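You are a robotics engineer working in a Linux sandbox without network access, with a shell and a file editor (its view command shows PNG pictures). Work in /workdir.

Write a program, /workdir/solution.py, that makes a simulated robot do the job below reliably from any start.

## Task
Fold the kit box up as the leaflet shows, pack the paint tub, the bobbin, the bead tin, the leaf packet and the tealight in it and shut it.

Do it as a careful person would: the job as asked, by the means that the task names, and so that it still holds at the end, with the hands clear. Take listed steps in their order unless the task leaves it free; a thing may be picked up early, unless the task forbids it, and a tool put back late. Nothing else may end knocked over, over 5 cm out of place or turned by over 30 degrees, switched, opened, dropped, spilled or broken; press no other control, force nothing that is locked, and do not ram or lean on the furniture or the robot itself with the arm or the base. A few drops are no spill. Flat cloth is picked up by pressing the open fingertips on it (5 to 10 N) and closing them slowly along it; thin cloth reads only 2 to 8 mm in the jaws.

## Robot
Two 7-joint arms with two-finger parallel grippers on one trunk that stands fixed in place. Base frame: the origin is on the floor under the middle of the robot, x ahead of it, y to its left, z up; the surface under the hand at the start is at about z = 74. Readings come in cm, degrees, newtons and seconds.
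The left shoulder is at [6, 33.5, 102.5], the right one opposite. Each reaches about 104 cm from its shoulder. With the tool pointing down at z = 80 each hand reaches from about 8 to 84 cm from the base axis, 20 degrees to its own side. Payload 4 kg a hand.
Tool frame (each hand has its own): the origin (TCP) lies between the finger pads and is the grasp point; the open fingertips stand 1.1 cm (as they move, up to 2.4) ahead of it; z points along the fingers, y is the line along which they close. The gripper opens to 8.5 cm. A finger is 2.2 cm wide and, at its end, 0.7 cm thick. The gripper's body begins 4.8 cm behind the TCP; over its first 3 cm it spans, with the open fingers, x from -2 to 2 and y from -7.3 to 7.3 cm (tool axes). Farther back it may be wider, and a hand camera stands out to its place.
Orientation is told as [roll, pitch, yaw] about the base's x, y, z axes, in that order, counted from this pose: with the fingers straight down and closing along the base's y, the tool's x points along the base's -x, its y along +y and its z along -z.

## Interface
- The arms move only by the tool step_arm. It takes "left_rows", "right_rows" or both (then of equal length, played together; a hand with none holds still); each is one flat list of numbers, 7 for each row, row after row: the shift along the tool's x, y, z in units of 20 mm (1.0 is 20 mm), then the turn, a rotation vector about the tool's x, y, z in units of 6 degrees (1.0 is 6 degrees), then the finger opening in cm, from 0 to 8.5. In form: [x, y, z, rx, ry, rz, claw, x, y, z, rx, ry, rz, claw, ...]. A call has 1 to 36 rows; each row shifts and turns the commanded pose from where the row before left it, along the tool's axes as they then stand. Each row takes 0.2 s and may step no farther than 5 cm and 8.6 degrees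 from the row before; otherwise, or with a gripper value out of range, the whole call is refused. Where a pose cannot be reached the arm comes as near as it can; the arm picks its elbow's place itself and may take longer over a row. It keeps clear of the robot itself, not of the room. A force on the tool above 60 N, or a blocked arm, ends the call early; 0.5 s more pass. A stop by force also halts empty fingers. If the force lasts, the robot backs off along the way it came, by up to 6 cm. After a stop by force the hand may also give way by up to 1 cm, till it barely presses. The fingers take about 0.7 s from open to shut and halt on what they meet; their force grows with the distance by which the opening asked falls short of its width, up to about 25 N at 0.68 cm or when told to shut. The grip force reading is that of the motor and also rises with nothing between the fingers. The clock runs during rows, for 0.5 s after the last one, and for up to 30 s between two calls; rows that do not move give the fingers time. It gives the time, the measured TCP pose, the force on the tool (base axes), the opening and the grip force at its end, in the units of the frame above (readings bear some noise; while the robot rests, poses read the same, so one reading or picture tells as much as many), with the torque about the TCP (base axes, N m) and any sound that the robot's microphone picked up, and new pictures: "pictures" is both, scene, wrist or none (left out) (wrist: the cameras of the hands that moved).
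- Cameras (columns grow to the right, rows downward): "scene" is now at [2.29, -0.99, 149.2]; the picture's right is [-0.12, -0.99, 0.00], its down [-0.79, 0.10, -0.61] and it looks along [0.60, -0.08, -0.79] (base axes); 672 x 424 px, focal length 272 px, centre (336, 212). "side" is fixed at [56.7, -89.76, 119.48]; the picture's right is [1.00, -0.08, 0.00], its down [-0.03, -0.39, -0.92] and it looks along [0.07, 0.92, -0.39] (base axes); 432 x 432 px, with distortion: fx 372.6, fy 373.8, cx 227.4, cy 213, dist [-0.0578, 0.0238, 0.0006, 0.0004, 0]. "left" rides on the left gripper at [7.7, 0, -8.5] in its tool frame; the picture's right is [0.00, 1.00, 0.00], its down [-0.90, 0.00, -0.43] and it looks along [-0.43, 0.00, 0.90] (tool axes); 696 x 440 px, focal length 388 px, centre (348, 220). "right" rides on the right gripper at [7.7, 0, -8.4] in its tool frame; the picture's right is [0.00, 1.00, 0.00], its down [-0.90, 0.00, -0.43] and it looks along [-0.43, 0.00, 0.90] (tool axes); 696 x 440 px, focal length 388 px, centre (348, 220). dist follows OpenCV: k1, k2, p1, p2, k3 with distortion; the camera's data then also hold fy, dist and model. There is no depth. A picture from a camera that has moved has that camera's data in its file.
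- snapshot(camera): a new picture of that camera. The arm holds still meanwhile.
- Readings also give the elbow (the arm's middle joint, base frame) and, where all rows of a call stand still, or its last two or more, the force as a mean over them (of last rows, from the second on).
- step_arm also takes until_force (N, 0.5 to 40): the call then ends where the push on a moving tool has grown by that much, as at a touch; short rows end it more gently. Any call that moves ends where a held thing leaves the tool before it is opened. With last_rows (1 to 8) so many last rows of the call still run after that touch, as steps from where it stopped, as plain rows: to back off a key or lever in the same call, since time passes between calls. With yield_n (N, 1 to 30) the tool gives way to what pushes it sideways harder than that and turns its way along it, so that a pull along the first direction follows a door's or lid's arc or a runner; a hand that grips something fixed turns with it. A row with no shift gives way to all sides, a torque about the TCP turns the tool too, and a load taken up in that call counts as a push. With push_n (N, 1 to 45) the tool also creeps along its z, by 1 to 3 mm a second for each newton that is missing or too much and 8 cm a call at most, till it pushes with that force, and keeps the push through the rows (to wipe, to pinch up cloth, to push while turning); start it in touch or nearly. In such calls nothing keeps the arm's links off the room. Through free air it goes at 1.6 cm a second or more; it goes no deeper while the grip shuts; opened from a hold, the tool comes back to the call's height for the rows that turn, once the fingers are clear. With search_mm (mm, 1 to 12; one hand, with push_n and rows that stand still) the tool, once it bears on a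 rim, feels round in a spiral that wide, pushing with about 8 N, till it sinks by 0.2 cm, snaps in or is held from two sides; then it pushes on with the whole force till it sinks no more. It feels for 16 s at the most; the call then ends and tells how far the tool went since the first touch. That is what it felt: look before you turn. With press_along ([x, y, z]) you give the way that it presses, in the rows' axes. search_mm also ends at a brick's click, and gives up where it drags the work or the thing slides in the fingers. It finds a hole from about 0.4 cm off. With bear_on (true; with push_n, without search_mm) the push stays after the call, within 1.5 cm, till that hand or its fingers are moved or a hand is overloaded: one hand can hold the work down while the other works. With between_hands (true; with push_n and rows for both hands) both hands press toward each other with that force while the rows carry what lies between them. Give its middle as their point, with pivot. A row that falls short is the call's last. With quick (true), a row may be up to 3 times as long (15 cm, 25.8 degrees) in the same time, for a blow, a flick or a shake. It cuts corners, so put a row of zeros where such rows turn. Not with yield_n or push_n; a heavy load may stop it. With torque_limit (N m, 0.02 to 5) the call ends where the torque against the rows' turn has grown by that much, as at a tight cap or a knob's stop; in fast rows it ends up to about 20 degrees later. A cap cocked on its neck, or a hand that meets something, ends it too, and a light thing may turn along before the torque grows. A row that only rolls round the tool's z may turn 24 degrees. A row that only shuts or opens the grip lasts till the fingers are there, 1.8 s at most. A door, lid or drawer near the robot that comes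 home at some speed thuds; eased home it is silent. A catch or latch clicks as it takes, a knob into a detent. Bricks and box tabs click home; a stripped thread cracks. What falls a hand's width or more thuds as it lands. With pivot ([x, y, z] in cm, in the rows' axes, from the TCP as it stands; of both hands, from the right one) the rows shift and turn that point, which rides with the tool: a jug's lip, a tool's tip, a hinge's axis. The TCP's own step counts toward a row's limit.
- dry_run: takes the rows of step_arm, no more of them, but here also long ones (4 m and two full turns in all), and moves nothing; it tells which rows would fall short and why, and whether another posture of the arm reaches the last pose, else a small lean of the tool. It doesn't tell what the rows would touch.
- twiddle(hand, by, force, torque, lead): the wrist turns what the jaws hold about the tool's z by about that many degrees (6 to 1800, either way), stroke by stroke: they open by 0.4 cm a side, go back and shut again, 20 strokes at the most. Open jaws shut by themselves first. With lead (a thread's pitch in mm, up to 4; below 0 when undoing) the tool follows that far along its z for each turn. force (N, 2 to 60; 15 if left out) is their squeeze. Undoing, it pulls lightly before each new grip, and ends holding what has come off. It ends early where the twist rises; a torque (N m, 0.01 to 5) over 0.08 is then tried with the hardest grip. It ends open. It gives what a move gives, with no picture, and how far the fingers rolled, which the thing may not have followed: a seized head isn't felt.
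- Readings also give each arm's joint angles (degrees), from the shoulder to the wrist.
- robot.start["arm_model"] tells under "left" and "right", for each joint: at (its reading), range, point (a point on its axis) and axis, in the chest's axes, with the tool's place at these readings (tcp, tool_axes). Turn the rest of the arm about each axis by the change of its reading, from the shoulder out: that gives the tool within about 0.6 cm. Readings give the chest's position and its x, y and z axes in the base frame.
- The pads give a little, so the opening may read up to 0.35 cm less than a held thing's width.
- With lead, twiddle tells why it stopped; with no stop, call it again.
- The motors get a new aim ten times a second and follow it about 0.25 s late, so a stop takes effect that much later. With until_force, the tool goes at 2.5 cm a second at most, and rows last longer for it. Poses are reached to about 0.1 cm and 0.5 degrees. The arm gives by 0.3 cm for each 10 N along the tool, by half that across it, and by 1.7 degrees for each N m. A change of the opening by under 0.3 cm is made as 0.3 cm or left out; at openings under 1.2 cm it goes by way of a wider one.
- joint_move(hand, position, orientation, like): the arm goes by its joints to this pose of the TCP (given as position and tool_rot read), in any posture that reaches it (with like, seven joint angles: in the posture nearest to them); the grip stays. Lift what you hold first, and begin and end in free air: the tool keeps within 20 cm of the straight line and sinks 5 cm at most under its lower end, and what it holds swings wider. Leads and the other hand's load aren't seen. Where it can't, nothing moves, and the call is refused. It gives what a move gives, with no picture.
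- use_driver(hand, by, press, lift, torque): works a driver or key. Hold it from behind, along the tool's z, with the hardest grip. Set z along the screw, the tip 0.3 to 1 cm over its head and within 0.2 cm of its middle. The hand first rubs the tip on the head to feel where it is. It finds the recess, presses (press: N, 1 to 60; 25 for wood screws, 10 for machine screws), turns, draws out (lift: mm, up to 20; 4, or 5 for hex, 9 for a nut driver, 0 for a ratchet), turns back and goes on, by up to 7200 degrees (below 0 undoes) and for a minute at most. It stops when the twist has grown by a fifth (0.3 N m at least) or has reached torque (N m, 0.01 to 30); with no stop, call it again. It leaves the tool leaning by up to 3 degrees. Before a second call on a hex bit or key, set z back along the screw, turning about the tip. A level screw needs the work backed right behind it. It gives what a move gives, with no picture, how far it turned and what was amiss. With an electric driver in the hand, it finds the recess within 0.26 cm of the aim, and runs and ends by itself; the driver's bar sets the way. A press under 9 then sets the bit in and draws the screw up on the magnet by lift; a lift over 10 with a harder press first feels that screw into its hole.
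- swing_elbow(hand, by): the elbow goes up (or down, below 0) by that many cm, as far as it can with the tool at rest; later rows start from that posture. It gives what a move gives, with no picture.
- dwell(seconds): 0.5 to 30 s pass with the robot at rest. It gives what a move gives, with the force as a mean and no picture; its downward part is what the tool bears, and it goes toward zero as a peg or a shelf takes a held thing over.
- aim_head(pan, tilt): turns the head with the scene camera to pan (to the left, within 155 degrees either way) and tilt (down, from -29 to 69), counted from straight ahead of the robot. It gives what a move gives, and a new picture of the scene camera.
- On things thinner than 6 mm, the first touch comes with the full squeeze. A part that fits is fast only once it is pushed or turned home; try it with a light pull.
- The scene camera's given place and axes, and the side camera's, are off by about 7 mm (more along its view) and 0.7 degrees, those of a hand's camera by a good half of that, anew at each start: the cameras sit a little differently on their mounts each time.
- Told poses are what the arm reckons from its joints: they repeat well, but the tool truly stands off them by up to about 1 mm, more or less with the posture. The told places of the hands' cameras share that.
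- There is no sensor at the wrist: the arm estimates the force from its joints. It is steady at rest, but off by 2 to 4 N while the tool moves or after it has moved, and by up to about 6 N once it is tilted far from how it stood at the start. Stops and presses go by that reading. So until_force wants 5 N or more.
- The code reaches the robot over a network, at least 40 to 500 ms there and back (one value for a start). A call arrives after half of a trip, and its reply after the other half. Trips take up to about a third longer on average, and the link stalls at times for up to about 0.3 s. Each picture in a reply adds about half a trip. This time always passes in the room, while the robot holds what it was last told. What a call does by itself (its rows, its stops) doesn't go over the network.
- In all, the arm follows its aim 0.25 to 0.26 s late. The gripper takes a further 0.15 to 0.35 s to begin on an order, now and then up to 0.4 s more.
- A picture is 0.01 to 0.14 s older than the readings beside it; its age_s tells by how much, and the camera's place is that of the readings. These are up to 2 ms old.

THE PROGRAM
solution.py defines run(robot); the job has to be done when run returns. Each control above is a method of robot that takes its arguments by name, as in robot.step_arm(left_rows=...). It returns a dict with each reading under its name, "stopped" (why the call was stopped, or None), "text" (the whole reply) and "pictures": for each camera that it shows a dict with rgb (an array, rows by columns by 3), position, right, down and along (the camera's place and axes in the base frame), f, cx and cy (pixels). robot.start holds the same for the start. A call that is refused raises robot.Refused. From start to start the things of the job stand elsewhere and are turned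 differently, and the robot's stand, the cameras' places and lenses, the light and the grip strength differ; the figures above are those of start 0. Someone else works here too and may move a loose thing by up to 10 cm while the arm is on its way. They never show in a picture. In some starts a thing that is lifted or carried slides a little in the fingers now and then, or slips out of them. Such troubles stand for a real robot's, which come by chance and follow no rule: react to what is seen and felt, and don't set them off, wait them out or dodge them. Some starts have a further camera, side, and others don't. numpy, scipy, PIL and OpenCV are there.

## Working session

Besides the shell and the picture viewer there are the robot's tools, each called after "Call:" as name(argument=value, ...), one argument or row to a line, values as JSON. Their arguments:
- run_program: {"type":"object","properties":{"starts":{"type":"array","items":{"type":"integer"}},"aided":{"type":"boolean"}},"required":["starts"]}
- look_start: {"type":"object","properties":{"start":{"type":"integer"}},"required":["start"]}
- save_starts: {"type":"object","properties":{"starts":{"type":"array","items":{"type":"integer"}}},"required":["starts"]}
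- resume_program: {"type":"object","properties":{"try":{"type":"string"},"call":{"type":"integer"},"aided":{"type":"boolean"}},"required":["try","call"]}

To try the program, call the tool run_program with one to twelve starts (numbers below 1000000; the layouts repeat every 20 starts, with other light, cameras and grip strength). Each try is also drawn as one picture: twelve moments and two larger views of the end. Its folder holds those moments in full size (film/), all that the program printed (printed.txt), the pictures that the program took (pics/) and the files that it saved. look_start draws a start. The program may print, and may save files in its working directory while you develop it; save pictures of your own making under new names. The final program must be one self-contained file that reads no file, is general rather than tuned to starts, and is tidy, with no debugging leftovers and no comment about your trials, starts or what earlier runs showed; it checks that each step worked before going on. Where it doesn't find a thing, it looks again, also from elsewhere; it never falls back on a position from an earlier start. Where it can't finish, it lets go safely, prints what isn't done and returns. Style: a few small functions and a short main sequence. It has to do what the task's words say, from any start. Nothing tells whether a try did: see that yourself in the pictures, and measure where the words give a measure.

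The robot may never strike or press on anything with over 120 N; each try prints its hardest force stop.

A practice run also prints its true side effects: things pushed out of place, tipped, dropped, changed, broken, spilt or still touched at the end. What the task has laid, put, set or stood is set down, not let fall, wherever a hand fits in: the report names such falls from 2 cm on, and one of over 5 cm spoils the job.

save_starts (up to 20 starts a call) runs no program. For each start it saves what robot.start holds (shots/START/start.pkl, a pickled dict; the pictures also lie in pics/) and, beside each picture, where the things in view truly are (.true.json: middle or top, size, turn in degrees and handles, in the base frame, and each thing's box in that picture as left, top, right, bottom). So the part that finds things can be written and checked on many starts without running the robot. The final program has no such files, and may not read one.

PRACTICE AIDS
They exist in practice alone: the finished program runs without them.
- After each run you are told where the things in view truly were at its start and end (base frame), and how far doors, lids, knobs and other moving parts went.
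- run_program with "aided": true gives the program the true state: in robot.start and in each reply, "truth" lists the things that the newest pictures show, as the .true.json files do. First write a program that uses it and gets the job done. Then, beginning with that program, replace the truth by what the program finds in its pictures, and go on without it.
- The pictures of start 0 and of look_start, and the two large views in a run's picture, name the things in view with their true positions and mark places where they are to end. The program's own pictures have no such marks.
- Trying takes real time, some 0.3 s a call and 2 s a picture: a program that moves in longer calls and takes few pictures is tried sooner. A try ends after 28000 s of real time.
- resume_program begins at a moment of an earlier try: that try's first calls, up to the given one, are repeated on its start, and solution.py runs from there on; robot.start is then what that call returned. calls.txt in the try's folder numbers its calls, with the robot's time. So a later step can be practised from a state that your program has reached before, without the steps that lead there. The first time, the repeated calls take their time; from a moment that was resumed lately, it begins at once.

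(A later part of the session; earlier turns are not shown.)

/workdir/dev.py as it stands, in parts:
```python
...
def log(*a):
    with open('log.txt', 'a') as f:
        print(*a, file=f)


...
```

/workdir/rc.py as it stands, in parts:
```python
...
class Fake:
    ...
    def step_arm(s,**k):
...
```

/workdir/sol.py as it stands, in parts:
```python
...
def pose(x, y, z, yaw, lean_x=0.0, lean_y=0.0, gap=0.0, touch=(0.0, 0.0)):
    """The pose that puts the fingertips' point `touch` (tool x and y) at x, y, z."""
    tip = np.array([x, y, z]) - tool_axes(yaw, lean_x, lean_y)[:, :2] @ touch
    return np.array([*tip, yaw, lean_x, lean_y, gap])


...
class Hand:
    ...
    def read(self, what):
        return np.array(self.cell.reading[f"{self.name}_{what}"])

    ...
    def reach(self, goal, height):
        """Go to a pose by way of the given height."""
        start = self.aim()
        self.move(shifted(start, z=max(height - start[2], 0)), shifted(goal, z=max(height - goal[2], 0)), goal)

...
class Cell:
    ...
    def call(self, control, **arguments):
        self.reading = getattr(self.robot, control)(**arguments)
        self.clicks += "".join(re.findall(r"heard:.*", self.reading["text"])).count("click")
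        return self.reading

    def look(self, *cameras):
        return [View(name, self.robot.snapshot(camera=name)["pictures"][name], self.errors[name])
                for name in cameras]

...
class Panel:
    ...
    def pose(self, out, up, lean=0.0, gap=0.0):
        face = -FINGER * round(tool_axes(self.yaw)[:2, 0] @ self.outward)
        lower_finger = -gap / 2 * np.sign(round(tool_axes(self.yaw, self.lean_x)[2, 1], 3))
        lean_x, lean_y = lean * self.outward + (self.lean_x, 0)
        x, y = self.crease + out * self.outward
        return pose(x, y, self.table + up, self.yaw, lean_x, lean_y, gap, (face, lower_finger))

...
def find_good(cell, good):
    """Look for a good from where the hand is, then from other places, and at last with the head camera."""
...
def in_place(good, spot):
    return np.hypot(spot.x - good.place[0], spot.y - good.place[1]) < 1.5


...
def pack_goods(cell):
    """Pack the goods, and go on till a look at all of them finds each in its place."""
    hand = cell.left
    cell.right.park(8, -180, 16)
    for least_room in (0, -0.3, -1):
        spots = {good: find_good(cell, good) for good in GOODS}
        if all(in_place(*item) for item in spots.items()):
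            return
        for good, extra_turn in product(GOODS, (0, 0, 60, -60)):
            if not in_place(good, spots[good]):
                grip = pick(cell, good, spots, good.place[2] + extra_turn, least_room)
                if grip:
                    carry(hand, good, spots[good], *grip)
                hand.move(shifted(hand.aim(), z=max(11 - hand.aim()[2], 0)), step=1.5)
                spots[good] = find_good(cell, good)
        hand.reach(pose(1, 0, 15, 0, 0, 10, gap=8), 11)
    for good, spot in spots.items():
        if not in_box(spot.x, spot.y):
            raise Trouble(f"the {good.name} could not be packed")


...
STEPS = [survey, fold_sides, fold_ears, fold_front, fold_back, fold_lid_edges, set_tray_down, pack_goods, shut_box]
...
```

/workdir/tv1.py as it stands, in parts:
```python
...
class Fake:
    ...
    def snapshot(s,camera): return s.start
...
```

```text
truly, at the start (base frame, cm): kit box middle [52.5, -23.0, 74.1], turned -90.0 degrees; paint tub middle [61.0, 11.0, 76.4], turned -90.0 degrees; kit box inside top [52.7, -23.0, 74.3], turned -90.0 degrees; bobbin middle [61.0, 1.0, 76.1], turned -90.0 degrees; bead tin middle [53.5, 6.0, 76.0], turned -90.0 degrees; leaf packet middle [46.0, 11.0, 75.9], turned -90.0 degrees; tealight middle [46.0, 0.5, 76.4], turned -90.0 degrees; kit box front wall middle [42.9, -23.0, 74.1], turned to -0.0 degrees (shut 90.0, open 0.0); kit box wall top middle [40.1, -23.0, 74.1], turned to -0.0 degrees (shut 90.0, open 0.0); kit box right side middle [52.5, -35.1, 74.1], turned to 0.0 degrees (shut 90.0, open 0.0); kit box inner wall middle [37.4, -23.0, 74.1], turned to -0.0 degrees (shut 90.0, open 0.0); kit box right front ear middle [42.8, -35.1, 74.1], turned to -0.0 degrees (shut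 90.0, open 0.0); goods work board middle [53.5, 6.0, 74.4], turned -90.0 degrees; kit box back wall middle [62.2, -23.0, 74.1], turned to -0.0 degrees (shut 90.0, open 0.0); kit box left side middle [52.5, -10.9, 74.1], turned to 0.0 degrees (shut 90.0, open 0.0); kit box left front ear middle [42.8, -10.9, 74.1], turned to -0.0 degrees (shut 90.0, open 0.0)
truly, at the end (base frame, cm): kit box middle [45.5, -23.6, 74.1], turned -90.0 degrees; paint tub middle [44.2, -17.1, 75.8], turned -99.0 degrees; kit box inside top [45.7, -23.6, 74.3], turned -90.0 degrees; bobbin middle [48.6, -26.2, 75.5], turned -90.0 degrees; bead tin middle [48.2, -19.7, 75.4], turned -92.0 degrees; leaf packet middle [43.6, -23.4, 75.3], turned 0.0 degrees; tealight middle [45.0, -29.5, 75.8], turned -90.0 degrees; kit box right lid wing middle [46.0, -32.8, 77.2], turned to 88.7 degrees (shut 90.0, open 0.0); kit box right side middle [45.5, -33.3, 76.6], turned to 89.2 degrees (shut 90.0, open 0.0); kit box right front ear middle [38.7, -30.4, 76.6], turned to 89.6 degrees (shut 90.0, open 0.0); kit box left lid wing middle [45.8, -14.3, 77.2], turned to 87.7 degrees (shut 90.0, open 0.0); kit box left side middle [45.4, -13.9, 76.6], turned to 89.2 degrees (shut 90.0, open 0.0); kit box left front ear middle [38.6, -16.9, 76.6], turned to 89.6 degrees (shut 90.0, open 0.0); kit box wall top middle [38.6, -23.6, 79.1], turned to 86.5 degrees (shut 90.0, open 0.0); kit box right back ear middle [52.4, -30.5, 76.6], turned to 89.5 degrees (shut 90.0, open 0.0); kit box left back ear middle [52.3, -16.6, 76.6], turned to 89.4 degrees (shut 90.0, open 0.0)
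truly, parts that move: kit box front wall turns from 90 (shut) to 0 (open) degrees: -0 at the start, -0 to 90.8 on the way, 89.5 at the end; kit box wall top turns from 90 (shut) to 0 (open) degrees: -0 at the start, -0 to 97.1 on the way, 86.5 at the end; kit box right side turns from 90 (shut) to 0 (open) degrees: 0 at the start, 0 to 150.6 on the way, 89.2 at the end; kit box inner wall turns from 90 (shut) to 0 (open) degrees: -0 at the start, -0 to 108.7 on the way, 93.4 at the end; kit box right front ear turns from 90 (shut) to 0 (open) degrees: -0 at the start, -43.5 to 163.1 on the way, 89.6 at the end; kit box back wall turns from 90 (shut) to 0 (open) degrees: -0 at the start, -0.1 to 90.7 on the way, 35.9 at the end; kit box left side turns from 90 (shut) to 0 (open) degrees: 0 at the start, 0 to 147.1 on the way, 89.2 at the end; kit box left front ear turns from 90 (shut) to 0 (open) degrees: -0 at the start, -28.8 to 161.3 on the way, 89.6 at the end
The box is folded, packed and shut.

start 77: the program ran to its end; ended at 916 s after 407 calls; force stops 0; side effects: none; picture: runs/085_start77/film.png
truly, at the start (base frame, cm): kit box middle [42.5, -13.0, 74.1], turned -90.0 degrees; paint tub middle [51.1, 21.5, 76.4], turned -93.0 degrees; kit box inside top [42.7, -13.0, 74.3], turned -90.0 degrees; bobbin middle [50.6, 11.5, 76.1], turned -93.0 degrees; bead tin middle [43.4, 16.9, 76.0], turned -93.0 degrees; leaf packet middle [36.1, 22.2, 75.9], turned -93.0 degrees; tealight middle [35.6, 11.7, 76.4], turned -93.0 degrees; kit box back wall middle [52.2, -13.0, 74.1], turned to -0.0 degrees (shut 90.0, open 0.0); goods work board middle [43.4, 16.9, 74.4], turned -93.0 degrees; kit box lid middle [61.3, -13.0, 74.1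], turned to 0.0 degrees (shut 90.0, open 0.0); kit box left back ear middle [52.1, -0.9, 74.1], turned to 0.0 degrees (shut 90.0, open 0.0); kit box left lid wing middle [61.6, -2.0, 74.1], turned to 0.0 degrees (shut 90.0, open 0.0); kit box right back ear middle [52.1, -25.1, 74.1], turned to 0.0 degrees (shut 90.0, open 0.0); kit box left side middle [42.5, -0.9, 74.1], turned to 0.0 degrees (shut 90.0, open 0.0); kit box right lid wing middle [61.6, -24.0, 74.1], turned to 0.0 degrees (shut 90.0, open 0.0); kit box lid flap middle [69.9, -13.0, 74.1], turned to 0.0 degrees (shut 90.0, open 0.0)
truly, at the end (base frame, cm): kit box middle [45.4, -13.4, 74.1], turned -90.0 degrees; paint tub middle [44.0, -7.0, 75.8], turned -93.0 degrees; kit box inside top [45.6, -13.4, 74.3], turned -90.0 degrees; bobbin middle [48.4, -16.1, 75.5], turned -93.0 degrees; bead tin middle [47.9, -9.6, 75.4], turned -93.0 degrees; leaf packet middle [43.2, -13.3, 75.3], turned -180.0 degrees; tealight middle [44.7, -19.3, 75.8], turned -93.0 degrees; kit box right lid wing middle [45.8, -22.6, 77.2], turned to 88.9 degrees (shut 90.0, open 0.0); kit box right side middle [45.4, -23.1, 76.6], turned to 89.3 degrees (shut 90.0, open 0.0); kit box right front ear middle [38.6, -20.1, 76.6], turned to 89.6 degrees (shut 90.0, open 0.0); kit box left lid wing middle [45.9, -4.1, 77.2], turned to 88.5 degrees (shut 90.0, open 0.0); kit box left side middle [45.5, -3.7, 76.6], turned to 89.3 degrees (shut 90.0, open 0.0); kit box left front ear middle [38.6, -6.6, 76.6], turned to 89.6 degrees (shut 90.0, open 0.0); goods work board middle [43.4, 16.9, 74.4], turned -93.0 degrees; kit box wall top middle [38.6, -13.4, 79.1], turned to 87.6 degrees (shut 90.0, open 0.0); kit box right back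 ear middle [52.3, -20.3, 76.6], turned to 89.5 degrees (shut 90.0, open 0.0)
truly, parts that move: kit box back wall turns from 90 (shut) to 0 (open) degrees: -0 at the start, -0 to 90.7 on the way, 35.6 at the end; kit box lid turns from 90 (shut) to 0 (open) degrees: 0 at the start, -1 to 92.9 on the way, 92.9 at the end; kit box left back ear turns from 90 (shut) to 0 (open) degrees: 0 at the start, -30.9 to 163 on the way, 89.5 at the end; kit box left lid wing turns from 90 (shut) to 0 (open) degrees: 0 at the start, 0 to 155.3 on the way, 88.5 at the end; kit box right back ear turns from 90 (shut) to 0 (open) degrees: 0 at the start, -35.3 to 161.6 on the way, 89.5 at the end; kit box left side turns from 90 (shut) to 0 (open) degrees: 0 at the start, 0 to 147.5 on the way, 89.3 at the end; kit box right lid wing turns from 90 (shut) to 0 (open) degrees: 0 at the start, 0 to 157.2 on the way, 88.9 at the end; kit box lid flap turns from 90 (shut) to 0 (open) degrees: 0 at the start, 0 to 103 on the way, 85.4 at the end
The box is folded, packed and shut.

start 78: the program ran to its end; ended at 862 s after 404 calls; force stops 0; side effects: none; picture: runs/085_start78/film.png
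truly, at the start (base frame, cm): kit box middle [52.5, -23.0, 74.1], turned -90.0 degrees; paint tub middle [61.0, 11.0, 76.4], turned -90.0 degrees; kit box inside top [52.7, -23.0, 74.3], turned -90.0 degrees; bobbin middle [61.0, 1.0, 76.1], turned -90.0 degrees; bead tin middle [53.5, 6.0, 76.0], turned -90.0 degrees; leaf packet middle [46.0, 11.0, 75.9], turned -90.0 degrees; tealight middle [46.0, 0.5, 76.4], turned -90.0 degrees; kit box front wall middle [42.9, -23.0, 74.1], turned to -0.0 degrees (shut 90.0, open 0.0); kit box wall top middle [40.1, -23.0, 74.1], turned to -0.0 degrees (shut 90.0, open 0.0); kit box inner wall middle [37.4, -23.0, 74.1], turned to -0.0 degrees (shut 90.0, open 0.0); kit box right side middle [52.5, -35.1, 74.1], turned to 0.0 degrees (shut 90.0, open 0.0); kit box right front ear middle [42.8, -35.1, 74.1], turned to -0.0 degrees (shut 90.0, open 0.0); kit box back wall middle [62.2, -23.0, 74.1], turned to -0.0 degrees (shut 90.0, open 0.0); kit box left side middle [52.5, -10.9, 74.1], turned to 0.0 degrees (shut 90.0, open 0.0); kit box left front ear middle [42.8, -10.9, 74.1], turned to -0.0 degrees (shut 90.0, open 0.0); kit box right back ear middle [62.1, -35.1, 74.1], turned to 0.0 degrees (shut 90.0, open 0.0)
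truly, at the end (base frame, cm): kit box middle [45.5, -23.9, 74.1], turned -90.0 degrees; paint tub middle [44.2, -17.5, 75.8], turned -88.0 degrees; kit box inside top [45.6, -23.9, 74.3], turned -90.0 degrees; bobbin middle [48.7, -26.6, 75.5], turned -90.0 degrees; bead tin middle [48.6, -20.2, 75.4], turned -90.0 degrees; leaf packet middle [43.5, -23.9, 75.3], turned 0.0 degrees; tealight middle [44.9, -29.7, 75.8], turned -90.0 degrees; kit box right lid wing middle [46.0, -33.1, 77.1], turned to 88.3 degrees (shut 90.0, open 0.0); kit box right side middle [45.5, -33.5, 76.6], turned to 89.3 degrees (shut 90.0, open 0.0); kit box right front ear middle [38.7, -30.7, 76.6], turned to 89.6 degrees (shut 90.0, open 0.0); kit box left lid wing middle [45.8, -14.6, 77.1], turned to 88.4 degrees (shut 90.0, open 0.0); kit box left side middle [45.4, -14.2, 76.6], turned to 89.3 degrees (shut 90.0, open 0.0); kit box left front ear middle [38.6, -17.2, 76.6], turned to 89.6 degrees (shut 90.0, open 0.0); kit box wall top middle [38.6, -23.9, 79.1], turned to 87.4 degrees (shut 90.0, open 0.0); kit box right back ear middle [52.4, -30.7, 76.6], turned to 89.4 degrees (shut 90.0, open 0.0); kit box left back ear middle [52.2, -16.9, 76.6], turned to 89.4 degrees (shut 90.0, open 0.0)
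truly, parts that move: kit box front wall turns from 90 (shut) to 0 (open) degrees: -0 at the start, -0 to 90.9 on the way, 89.5 at the end; kit box wall top turns from 90 (shut) to 0 (open) degrees: -0 at the start, -0 to 96.9 on the way, 87.4 at the end; kit box inner wall turns from 90 (shut) to 0 (open) degrees: -0 at the start, -0 to 110.5 on the way, 93.1 at the end; kit box right side turns from 90 (shut) to 0 (open) degrees: 0 at the start, 0 to 149.1 on the way, 89.3 at the end; kit box right front ear turns from 90 (shut) to 0 (open) degrees: -0 at the start, -37.1 to 163.2 on the way, 89.6 at the end; kit box back wall turns from 90 (shut) to 0 (open) degrees: -0 at the start, -0 to 90.8 on the way, 36.3 at the end; kit box left side turns from 90 (shut) to 0 (open) degrees: 0 at the start, 0 to 146.8 on the way, 89.3 at the end; kit box left front ear turns from 90 (shut) to 0 (open) degrees: -0 at the start, -27.9 to 161.8 on the way, 89.6 at the end
The box is folded, packed and shut.
```

```bash
cd /workdir; ls runs/085_start67 runs/085_start67/film; tail -32 runs/085_start67/calls.txt | cut -c1-200; python3 - <<'E'
import glob,json,numpy as np
from PIL import Image,ImageDraw
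ims=[]
for d in sorted(glob.glob('runs/085_*')):
    f=sorted(glob.glob(d+'/pics/*left.png'))[-1]
    im=Image.open(f).convert('RGB').resize((464,293)); ImageDraw.Draw(im).text((5,5),d[9:],fill=(255,255,0)); ims.append(im)
W=Image.new('RGB',(464*3,293*4))
for k,i in enumerate(ims): W.paste(i,(k%3*464,k//3*293))
W.save('v/a.png')
E
```

```text
runs/085_start67:
calls.txt
film
film.png
pics
printed.txt
solution.py

runs/085_start67/film:
00_0s.png
01_38s.png
02_83s.png
03_151s.png
04_227s.png
05_313s.png
06_410s.png
07_476s.png
08_566s.png
09_677s.png
10_834s.png
11_905s.png
369 834.2 s snapshot
370 834.7 s snapshot
371 838.3 s step_arm
372 840.5 s step_arm
373 840.8 s snapshot
374 841.3 s snapshot
375 841.8 s snapshot
376 845.6 s step_arm
377 847.5 s step_arm
378 855.6 s step_arm
379 859.8 s step_arm
380 863.5 s step_arm
381 865.7 s step_arm
382 868.3 s step_arm
383 869.6 s step_arm
384 871.7 s step_arm
385 873.1 s step_arm
386 874.8 s step_arm
387 876.9 s step_arm
388 878.0 s step_arm
389 880.0 s step_arm
390 882.1 s step_arm
391 883.3 s step_arm
392 886.3 s step_arm
393 890.1 s step_arm
394 898.2 s step_arm
395 900.1 s step_arm
396 900.5 s snapshot
397 901.0 s snapshot
398 901.5 s snapshot
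399 902.5 s snapshot
400 905.0 s step_arm
```

View /workdir/v/a.png

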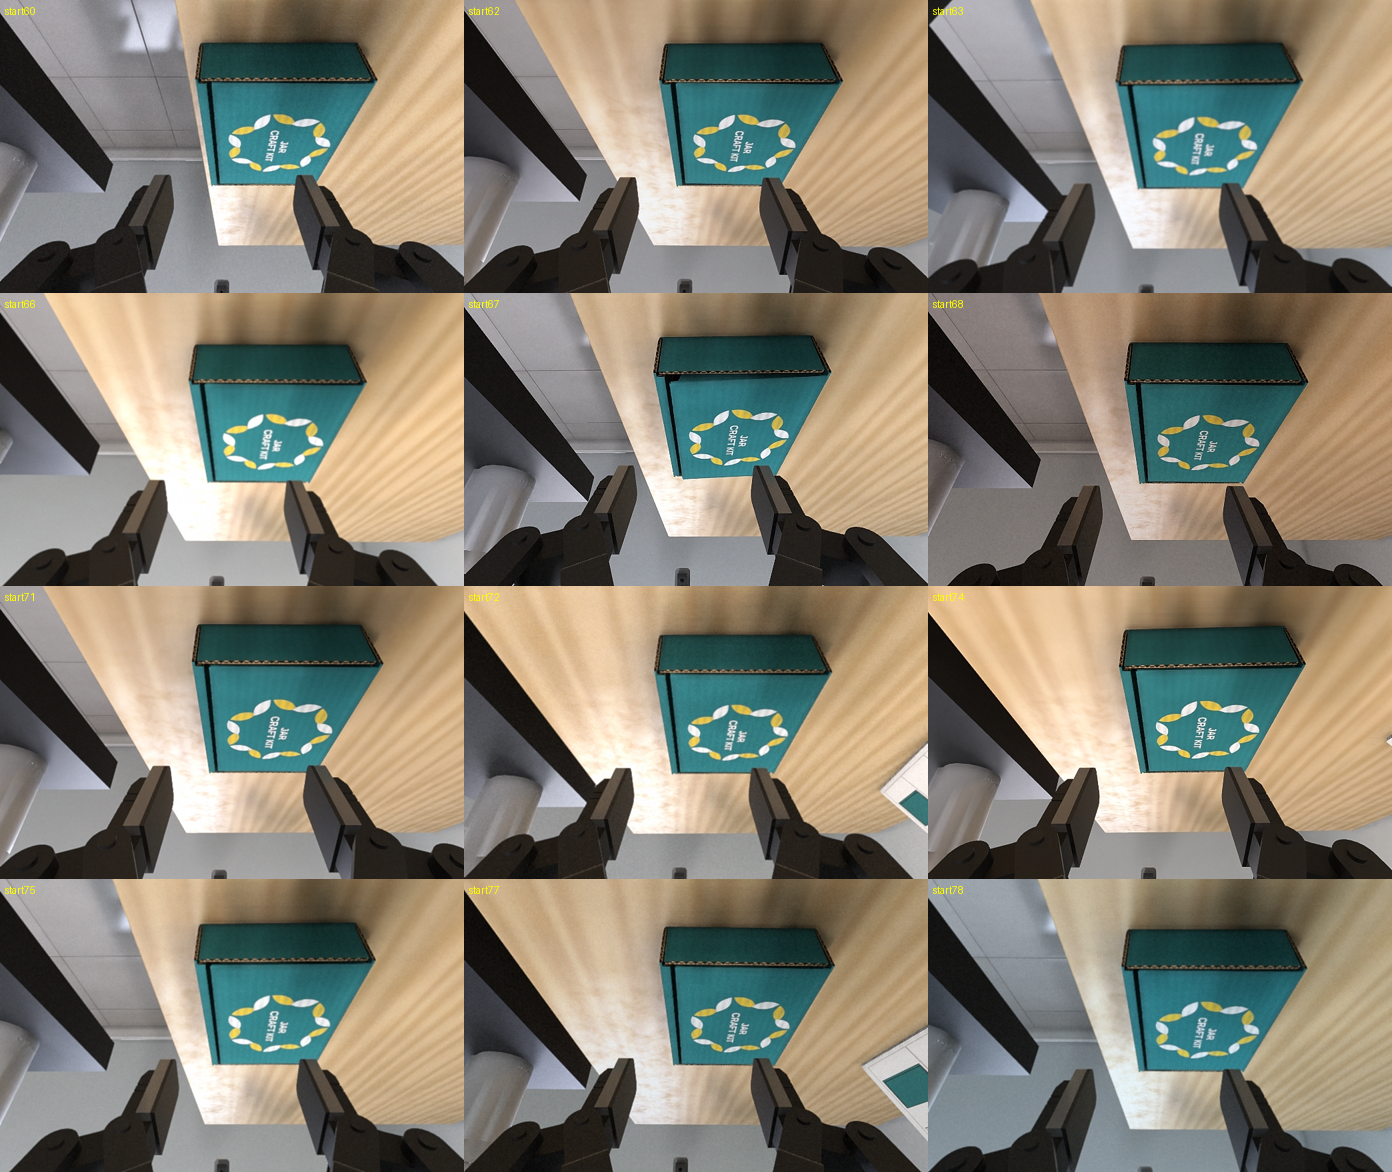

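```bash
cd /workdir && cat > x/p11.py <<'E'

def wait(cell):
    cell.left.reach(pose(-4, 12, 16, 270, 0, 30, gap=6), 12)
    for _ in range(4):
        cell.call('dwell', seconds=10); cell.look('left', 'scene')
        log('NOW', {k: v for k, v in ((n[8:], t.get('now')) for n, t in cell.robot.T.items()) if k in ('lid', 'lid flap', 'back wall')})
TEST = STEPS + [wait]
E
./mkd.py test=x/p11.py eps=0.3
```

```text
(no output)
```

Call:
run_program(
  starts=[67],
  aided=true,
)

```text
start 67: the program ran to its end; ended at 950 s after 409 calls; force stops 0; side effects: none; picture: runs/086_start67/film.png
truly, at the start (base frame, cm): kit box middle [52.5, -13.0, 74.1], turned -90.0 degrees; paint tub middle [61.0, 21.0, 76.4], turned -90.0 degrees; kit box inside top [52.7, -13.0, 74.3], turned -90.0 degrees; bobbin middle [61.0, 11.0, 76.1], turned -90.0 degrees; bead tin middle [53.5, 16.0, 76.0], turned -90.0 degrees; leaf packet middle [46.0, 21.0, 75.9], turned -90.0 degrees; tealight middle [46.0, 10.5, 76.4], turned -90.0 degrees; kit box front wall middle [42.9, -13.0, 74.1], turned to -0.0 degrees (shut 90.0, open 0.0); kit box wall top middle [40.1, -13.0, 74.1], turned to -0.0 degrees (shut 90.0, open 0.0); kit box inner wall middle [37.4, -13.0, 74.1], turned to -0.0 degrees (shut 90.0, open 0.0); kit box left front ear middle [42.8, -0.9, 74.1], turned to -0.0 degrees (shut 90.0, open 0.0); goods work board middle [53.5, 16.0, 74.4], turned -90.0 degrees; kit box left side middle [52.5, -0.9, 74.1], turned to 0.0 degrees (shut 90.0, open 0.0); kit box right front ear middle [42.8, -25.1, 74.1], turned to -0.0 degrees (shut 90.0, open 0.0); kit box right side middle [52.5, -25.1, 74.1], turned to 0.0 degrees (shut 90.0, open 0.0);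 kit box back wall middle [62.2, -13.0, 74.1], turned to -0.0 degrees (shut 90.0, open 0.0)
truly, at the end (base frame, cm): kit box middle [45.5, -13.3, 74.1], turned -90.0 degrees; paint tub middle [44.3, -6.9, 75.8], turned -90.0 degrees; kit box inside top [45.7, -13.3, 74.3], turned -90.0 degrees; bobbin middle [48.8, -16.0, 75.5], turned -90.0 degrees; bead tin middle [48.6, -9.7, 75.4], turned -90.0 degrees; leaf packet middle [43.6, -13.4, 75.3], turned 0.0 degrees; tealight middle [45.0, -19.4, 75.8], turned -90.0 degrees; kit box left lid wing middle [45.9, -4.1, 77.1], turned to 88.7 degrees (shut 90.0, open 0.0); kit box left side middle [45.5, -3.7, 76.6], turned to 89.3 degrees (shut 90.0, open 0.0); kit box left front ear middle [38.7, -6.6, 76.6], turned to 89.6 degrees (shut 90.0, open 0.0); kit box wall top middle [38.7, -13.4, 79.1], turned to 88.5 degrees (shut 90.0, open 0.0); kit box lid middle [46.2, -13.3, 79.0], turned to 93.1 degrees (shut 90.0, open 0.0); kit box left back ear middle [52.4, -6.4, 76.6], turned to 89.4 degrees (shut 90.0, open 0.0); kit box right lid wing middle [46.0, -22.6, 77.1], turned to 88.7 degrees (shut 90.0, open 0.0); kit box right side middle [45.6, -23.0, 76.6], turned to 89.3 degrees (shut 90.0, open 0.0); kit box lid flap middle [39.5, -13.4, 76.9], turned to 86.2 degrees (shut 90.0, open 0.0)
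truly, parts that move: kit box front wall turns from 90 (shut) to 0 (open) degrees: -0 at the start, -0 to 90.7 on the way, 89.4 at the end; kit box wall top turns from 90 (shut) to 0 (open) degrees: -0 at the start, -0 to 98.1 on the way, 88.5 at the end; kit box inner wall turns from 90 (shut) to 0 (open) degrees: -0 at the start, -0 to 109.2 on the way, 91 at the end; kit box left front ear turns from 90 (shut) to 0 (open) degrees: -0 at the start, -40.8 to 162.9 on the way, 89.6 at the end; kit box left side turns from 90 (shut) to 0 (open) degrees: 0 at the start, 0 to 149.9 on the way, 89.3 at the end; kit box right front ear turns from 90 (shut) to 0 (open) degrees: -0 at the start, -35.8 to 162.1 on the way, 89.6 at the end; kit box right side turns from 90 (shut) to 0 (open) degrees: 0 at the start, 0 to 148.7 on the way, 89.3 at the end; kit box back wall turns from 90 (shut) to 0 (open) degrees: -0 at the start, -0.1 to 90.8 on the way, 37 at the end
```

```bash
cd /workdir && cp sol.py solution.py; sed -n '/==== shut_box/,$p' runs/086_start67/log.txt | grep -vE "\] (left|right|scene) \| *$" | cut -c1-210; echo; grep -E "tuck_flap" runs/084_start56/log.txt | cut -c1-170
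```

```text
==== shut_box (after call 362) RS=89 RFE=90 RBE=90 LS=89 LFE=90 LBE=90 FW=89 WT=84 IW=95 BW=37 FL=56 RW=89 LW=90
#363 832s [reach:204<park:219<shut_box] L(-8.06,19.05,11.90) F(3,3,-1) |    
#364 0s [track:344<locate:359<held_down] scene |    ['taken']
#365 0s [track:344<locate:359<held_down] left |    ['taken']
#366 0s [track:344<locate:359<held_down] right |    ['taken']
#367 836s [reach:204<held_down:424<shut_box] L(-7.53,8.24,6.07) F(3,3,-1) |  box(-0.08,0.04) y0.3  
#368 838s [press:211<held_down:425<shut_box] L(-7.35,8.28,5.35) e(0.3,-0.2,-0.6) F(3,4,22) | LFE=91 RFE=91 FW=90 WT=84 IW=95   
#369 0s [track:344<held_down:426<shut_box] scene |    ['taken']
#370 0s [track:344<held_down:426<shut_box] left |    ['taken']
#371 0s [track:344<held_down:426<shut_box] right |    ['taken']
#372 843s [reach:204<push_lid_over:978<shut_box] R(25.19,-13.90,4.79) F(-1,1,1) o(3,3,22) | WT=85 IW=94 box(-0.07,0.05) y0.5  
#373 845s [push_lid_over:979<shut_box:1013] R(25.36,-0.06,4.74) F(-1,0,0) o(3,3,22) | LID=-0   
#374 853s [push_lid_over:980<shut_box:1013] R(5.53,0.71,16.11) e(7.0,-3.9,5.1) F(0,2,1) o(3,3,22) | WT=86 IW=94 LID=14   
#375 857s [push_lid_over:980<shut_box:1013] R(-1.52,4.48,11.08) F(-0,-1,2) o(3,3,22) | LBE=90 WT=86 IW=93 LID=58   
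#376 861s [push_lid_over:982<shut_box:1013] R(-1.51,4.44,11.08) F(-1,1,2) o(3,3,22) | LID=57   
#377 863s [tuck_flap:990<shut_box:1014] R(-4.24,4.48,10.50) F(1,2,1) g4.99 o(3,3,22) | LID=63   
#378 866s [tuck_flap:991<shut_box:1014] R(-2.68,4.58,8.23) e(-0.3,0.1,-0.0) F(-6,2,2) g5.09 f2.7 o(4,3,21) | LBE=89 LID=74 FL=105   
#379 867s [tuck_flap:993<shut_box:1014] R(-2.72,4.57,7.63) e(-0.3,0.1,-0.0) F(-5,2,3) g5.09 f2.6 o(4,3,21) | LID=76 FL=108   
#380 868s [tuck_flap:993<shut_box:1014] R(-2.78,4.59,7.01) e(-0.3,0.1,-0.0) F(-5,2,3) g5.09 f2.9 o(4,3,21) | LID=78 LW=89 FL=110 box(-0.07,-0.05) y0.5  
#381 870s [tuck_flap:993<shut_box:1014] R(-2.86,4.58,6.69) F(-3,1,5) g5.15 f4.1 o(4,3,21) | LID=80 FL=109   
#382 871s [tuck_flap:993<shut_box:1014] R(-3.02,4.55,6.33) F(-1,1,5) g5.15 f5.0 o(4,3,21) | LID=82 FL=107   
#383 872s [tuck_flap:993<shut_box:1014] R(-4.06,4.56,6.21) F(2,2,2) g5.04 f1.3 o(2,4,21) | LFE=90 RFE=90 FW=90 WT=87 IW=92 LID=80 FL=97  stopped in row 3 (right hand): the held thing left the tool; 
#384 873s [tuck_flap:993<shut_box:1014] R(-4.12,4.51,6.22) F(1,3,2) g5.04 f0.9 o(2,4,21) | LID=82 FL=95   
#385 875s [tuck_flap:993<shut_box:1014] R(-4.12,4.48,5.56) F(-2,3,3) g4.99 o(3,4,21) | LS=89 FW=90 WT=88 IW=91 LID=93 FL=87   
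#386 877s [reach:204<tuck_flap:996<shut_box] R(-5.47,4.46,15.08) F(0,1,0) g4.99 o(3,4,21) |    
#387 879s [release:215<held_down:433<shut_box] L(-7.69,8.28,10.17) e(-0.2,0.0,-1.1) F(3,3,-2) | FW=89 FL=86 box(-0.07,0.05) y0.5  
#388 882s [reach:204<park:219<held_down] L(-7.47,18.97,12.10) F(2,2,-1) |    
#389 886s [reach:204<park:219<shut_box] R(-6.00,-19.02,15.92) F(-1,2,0) o(2,1,-2) | RS=89 RW=89   
#390 894s [reach:204<lid_gapes:1001<shut_box] L(-4.33,12.80,15.62) e(-0.3,0.7,-0.4) F(2,2,-1) g6.05 |    
#391 896s [reach:204<lid_gapes:1001<shut_box] L(-3.95,12.07,15.95) F(4,2,-1) g6.05 |    
#392 0s [track:344<lid_gapes:1002<shut_box] scene |    ['taken']
#393 0s [track:344<lid_gapes:1002<shut_box] left |    ['taken']
#394 0s [track:344<lid_gapes:1002<shut_box] right |    ['taken']
#395 0s [lid_gapes:1003<shut_box:1016] left |  box(-0.09,0.10) y0.4  ['taken']
#396 900s [reach:204<park:219<shut_box] L(-3.99,19.05,17.96) F(2,2,-1) | RBE=89   
==== wait (after call 396) RS=89 RFE=90 RBE=89 LS=89 LFE=90 LBE=89 FW=89 WT=88 IW=91 BW=37 LID=93 FL=86 RW=89 LW=89
#397 902s [reach:204<wait:1185] L(-3.99,11.98,16.01) F(3,1,-2) g6.05 |    
#398 913s [wait:1187] dwell |    
#399 0s [wait:1187] left |    ['taken']
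#400 0s [wait:1187] scene |    ['taken']
NOW {'back wall': 37.0, 'lid': 93.1, 'lid flap': 86.2}
#401 925s [wait:1187] dwell |    
#402 0s [wait:1187] left |    ['taken']
#403 0s [wait:1187] scene |    ['taken']
NOW {'back wall': 37.0, 'lid': 93.1, 'lid flap': 86.2}
#404 937s [wait:1187] dwell |    
#405 0s [wait:1187] left |    ['taken']
#406 0s [wait:1187] scene |    ['taken']
NOW {'back wall': 37.0, 'lid': 93.1, 'lid flap': 86.2}
#407 949s [wait:1187] dwell |    
#408 0s [wait:1187] left |    ['taken']
#409 0s [wait:1187] scene |    ['taken']
NOW {'back wall': 37.0, 'lid': 93.1, 'lid flap': 86.2}
==== done (after call 409) RS=89 RFE=90 RBE=89 LS=89 LFE=90 LBE=89 FW=89 WT=88 IW=91 BW=37 LID=93 FL=86 RW=89 LW=89

#382 814s [tuck_flap:990<shut_box:1014] R(-4.25,4.42,10.59) F(-0,-1,-0) g5.04 f0.3 o(-1,0,22) | LID=62   
#383 816s [tuck_flap:991<shut_box:1014] R(-2.61,4.49,8.13) e(-0.3,0.0,-0.1) F(-5,-2,1) g5.12 f2.2 o(-1,0,22) | LID=73 FL=104 box(0.07,-0.31) y0.7  
#384 817s [tuck_flap:993<shut_box:1014] R(-2.62,4.48,7.55) F(-4,-2,0) g5.12 f2.5 o(-1,0,22) | LID=75 FL=107   
#385 818s [tuck_flap:993<shut_box:1014] R(-2.68,4.47,7.06) F(-6,-1,3) g5.2 f2.7 o(-1,0,22) | LID=77 FL=108   
#386 820s [tuck_flap:993<shut_box:1014] R(-2.84,4.48,6.64) F(-4,-3,4) g5.2 f3.7 o(-1,0,22) | LID=79 FL=107   
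#387 821s [tuck_flap:993<shut_box:1014] R(-2.98,4.47,6.19) F(-2,-2,3) g5.24 f5.4 o(-1,0,22) | LID=82 FL=105   
#388 822s [tuck_flap:993<shut_box:1014] R(-4.15,4.45,6.06) F(2,-1,0) g4.96 f0.7 o(-1,0,22) | WT=86 LID=84 FL=94  stopped in row 3 (right hand): the held thing left the to
#389 823s [tuck_flap:993<shut_box:1014] R(-4.18,4.46,6.09) F(1,-1,-0) g4.96 o(-1,0,22) | LID=85 FL=92   
#390 825s [tuck_flap:993<shut_box:1014] R(-4.10,4.55,5.49) F(-1,-1,3) g4.92 o(-1,0,21) | WT=88 IW=93 LID=93 FL=86   
#391 827s [reach:204<tuck_flap:996<shut_box] R(-5.49,4.53,14.94) F(-1,-1,-1) g4.92 o(-1,0,21) |    
```

```bash
cd /workdir && cat > solution.py <<'E'
import numpy as np
from scipy.spatial.transform import Rotation
def run(robot):
    def show(tag, o):
        d = {}
        for cam in ('scene', 'left', 'right'):
            t = robot.snapshot(camera=cam).get('truth', []); t = t if isinstance(t, list) else t['things']
            d.update({q['name'][8:]: q['now'] for q in t if 'now' in q})
        print(tag, o['t'], o['right_position'], o['right_tool_rot'], o['right_contact_force'], o['right_grip_width'], o['left_contact_force'], {k: d.get(k) for k in ('lid', 'lid flap', 'wall top', 'inner wall', 'front wall', 'back wall')})
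    def up(hand, o, cm):
        R = Rotation.from_euler('xyz', o[hand + '_tool_rot'], degrees=True).as_matrix() @ np.diag([-1., 1, -1])
        return robot.step_arm(**{hand + '_rows': [*map(float, R[2] * cm / 6), 0, 0, 0, 5.0 if hand == 'right' else 0.0] * 3})
    o = robot.start; show('pressed', o)
    o = up('right', o, 9); show('right up', o)
    o = up('left', o, 6); show('left up', o)
    for _ in range(3):
        o = robot.dwell(seconds=20); show('dwell', o)
E
```

```text
(no output)
```

Call:
resume_program(
  try="085_start67",
  call=389,
  aided=true,
)

```text
start 67: the program ran to its end; ended at 956 s after 23 calls; force stops 0; side effects: none; picture: runs/087_start67/film.png
truly, at the start (base frame, cm): kit box middle [52.5, -13.0, 74.1], turned -90.0 degrees; paint tub middle [61.0, 21.0, 76.4], turned -90.0 degrees; kit box inside top [52.7, -13.0, 74.3], turned -90.0 degrees; bobbin middle [61.0, 11.0, 76.1], turned -90.0 degrees; bead tin middle [53.5, 16.0, 76.0], turned -90.0 degrees; leaf packet middle [46.0, 21.0, 75.9], turned -90.0 degrees; tealight middle [46.0, 10.5, 76.4], turned -90.0 degrees; kit box front wall middle [42.9, -13.0, 74.1], turned to -0.0 degrees (shut 90.0, open 0.0); kit box wall top middle [40.1, -13.0, 74.1], turned to -0.0 degrees (shut 90.0, open 0.0); kit box inner wall middle [37.4, -13.0, 74.1], turned to -0.0 degrees (shut 90.0, open 0.0); kit box left front ear middle [42.8, -0.9, 74.1], turned to -0.0 degrees (shut 90.0, open 0.0); goods work board middle [53.5, 16.0, 74.4], turned -90.0 degrees; kit box left side middle [52.5, -0.9, 74.1], turned to 0.0 degrees (shut 90.0, open 0.0); kit box right front ear middle [42.8, -25.1, 74.1], turned to -0.0 degrees (shut 90.0, open 0.0); kit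 box right side middle [52.5, -25.1, 74.1], turned to 0.0 degrees (shut 90.0, open 0.0); kit box back wall middle [62.2, -13.0, 74.1], turned to -0.0 degrees (shut 90.0, open 0.0)
truly, at the end (base frame, cm): kit box middle [45.7, -13.5, 74.1], turned -90.0 degrees; paint tub middle [44.5, -7.1, 75.8], turned -90.0 degrees; kit box inside top [45.9, -13.5, 74.3], turned -90.0 degrees; bobbin middle [49.0, -16.2, 75.5], turned -90.0 degrees; bead tin middle [48.8, -9.8, 75.4], turned -90.0 degrees; leaf packet middle [43.8, -13.4, 75.3], turned 0.0 degrees; tealight middle [45.1, -19.5, 75.8], turned -90.0 degrees; kit box left front ear middle [38.9, -6.7, 76.6], turned to 89.6 degrees (shut 90.0, open 0.0); kit box left lid wing middle [46.1, -4.2, 77.5], turned to 88.9 degrees (shut 90.0, open 0.0); kit box left side middle [45.7, -3.8, 76.6], turned to 89.1 degrees (shut 90.0, open 0.0); kit box wall top middle [38.9, -13.5, 79.1], turned to 88.8 degrees (shut 90.0, open 0.0); kit box lid middle [46.5, -13.5, 79.3], turned to 90.3 degrees (shut 90.0, open 0.0); kit box lid flap middle [39.7, -13.5, 77.6], turned to 88.9 degrees (shut 90.0, open 0.0); kit box front wall middle [38.6, -13.5, 76.6], turned to 89.4 degrees (shut 90.0, open 0.0); kit box inner wall middle [39.3, -13.5, 76.7], turned to 90.4 degrees (shut 90.0, open 0.0); kit box left back ear middle [52.6, -6.5, 76.6], turned to 89.4 degrees (shut 90.0, open 0.0)
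truly, parts that move: kit box front wall turns from 90 (shut) to 0 (open) degrees: -0 at the start, -0 to 90.7 on the way, 89.4 at the end; kit box wall top turns from 90 (shut) to 0 (open) degrees: -0 at the start, -0 to 98.1 on the way, 88.8 at the end; kit box inner wall turns from 90 (shut) to 0 (open) degrees: -0 at the start, -0.7 to 109.9 on the way, 90.4 at the end; kit box left front ear turns from 90 (shut) to 0 (open) degrees: -0 at the start, -37 to 160.6 on the way, 89.6 at the end; kit box left side turns from 90 (shut) to 0 (open) degrees: 0 at the start, 0 to 149.1 on the way, 89.1 at the end; kit box right front ear turns from 90 (shut) to 0 (open) degrees: -0 at the start, -36.9 to 162.7 on the way, 90.7 at the end; kit box right side turns from 90 (shut) to 0 (open) degrees: 0 at the start, 0 to 149 on the way, 88.9 at the end; kit box back wall turns from 90 (shut) to 0 (open) degrees: -0 at the start, -0.1 to 90.7 on the way, 36.7 at the end
pressed 880.0 [42.56, -9.01, 82.14] [6.0, -4.9, 89.0] [5.7, 1.3, 8.7] 5.2 [3.3, 5.5, 21.7] {'lid': 90.7, 'lid flap': 88.6, 'wall top': 88.8, 'inner wall': 90.4, 'front wall': 89.4, 'back wall': None}
right up 883.0 [42.12, -9.16, 90.43] [7.2, -4.9, 89.0] [0.5, 1.6, 1.2] 4.96 [3.1, 5.4, 21.6] {'lid': 90.8, 'lid flap': 88.5, 'wall top': 88.8, 'inner wall': 90.4, 'front wall': 89.4, 'back wall': None}
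left up 886.7 [42.17, -9.17, 90.39] [7.3, -4.9, 89.0] [0.3, 1.6, 1.0] 4.96 [3.3, 1.8, -2.3] {'lid': 90.3, 'lid flap': 88.9, 'wall top': 88.8, 'inner wall': 90.4, 'front wall': 89.4, 'back wall': None}
dwell 909.1 [42.17, -9.18, 90.39] [7.3, -4.9, 89.0] [0.3, 1.7, 1.0] 4.96 [3.4, 1.8, -2.1] {'lid': 90.3, 'lid flap': 88.9, 'wall top': 88.8, 'inner wall': 90.4, 'front wall': 89.4, 'back wall': None}
dwell 931.7 [42.17, -9.17, 90.39] [7.3, -4.9, 89.0] [0.4, 1.6, 1.1] 4.96 [3.3, 1.8, -2.1] {'lid': 90.3, 'lid flap': 88.9, 'wall top': 88.8, 'inner wall': 90.4, 'front wall': 89.4, 'back wall': None}
dwell 954.1 [42.17, -9.17, 90.39] [7.3, -4.9, 89.0] [0.4, 1.8, 1.5] 4.96 [3.2, 1.8, -2.0] {'lid': 90.3, 'lid flap': 88.9, 'wall top': 88.8, 'inner wall': 90.4, 'front wall': 89.4, 'back wall': None}
```

```bash
cd /workdir && cp sol.py solution.py
```

```text
(no output)
```

```bash
cd /workdir && python3 - <<'E'
s=open('sol.py').read()
old='''                spots[good] = find_good(cell, good)
        hand.reach('''
new='''                spots[good] = find_good(cell, good)
                if grip and not in_place(good, spots[good]):
                    print(f"The {good.name} did not arrive at its place and is fetched again.")
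        hand.reach('''
assert s.count(old)==1; open('sol.py','w').write(s.replace(old,new))
E
python3 rc.py | tail -1; cp sol.py solution.py; cp sol.py sol_v7.py; md5sum solution.py
```

```text
19 (47.5, -23.0) 2462 {}
2a00d7774ec2b04a6549c3450de81c76  solution.py
```

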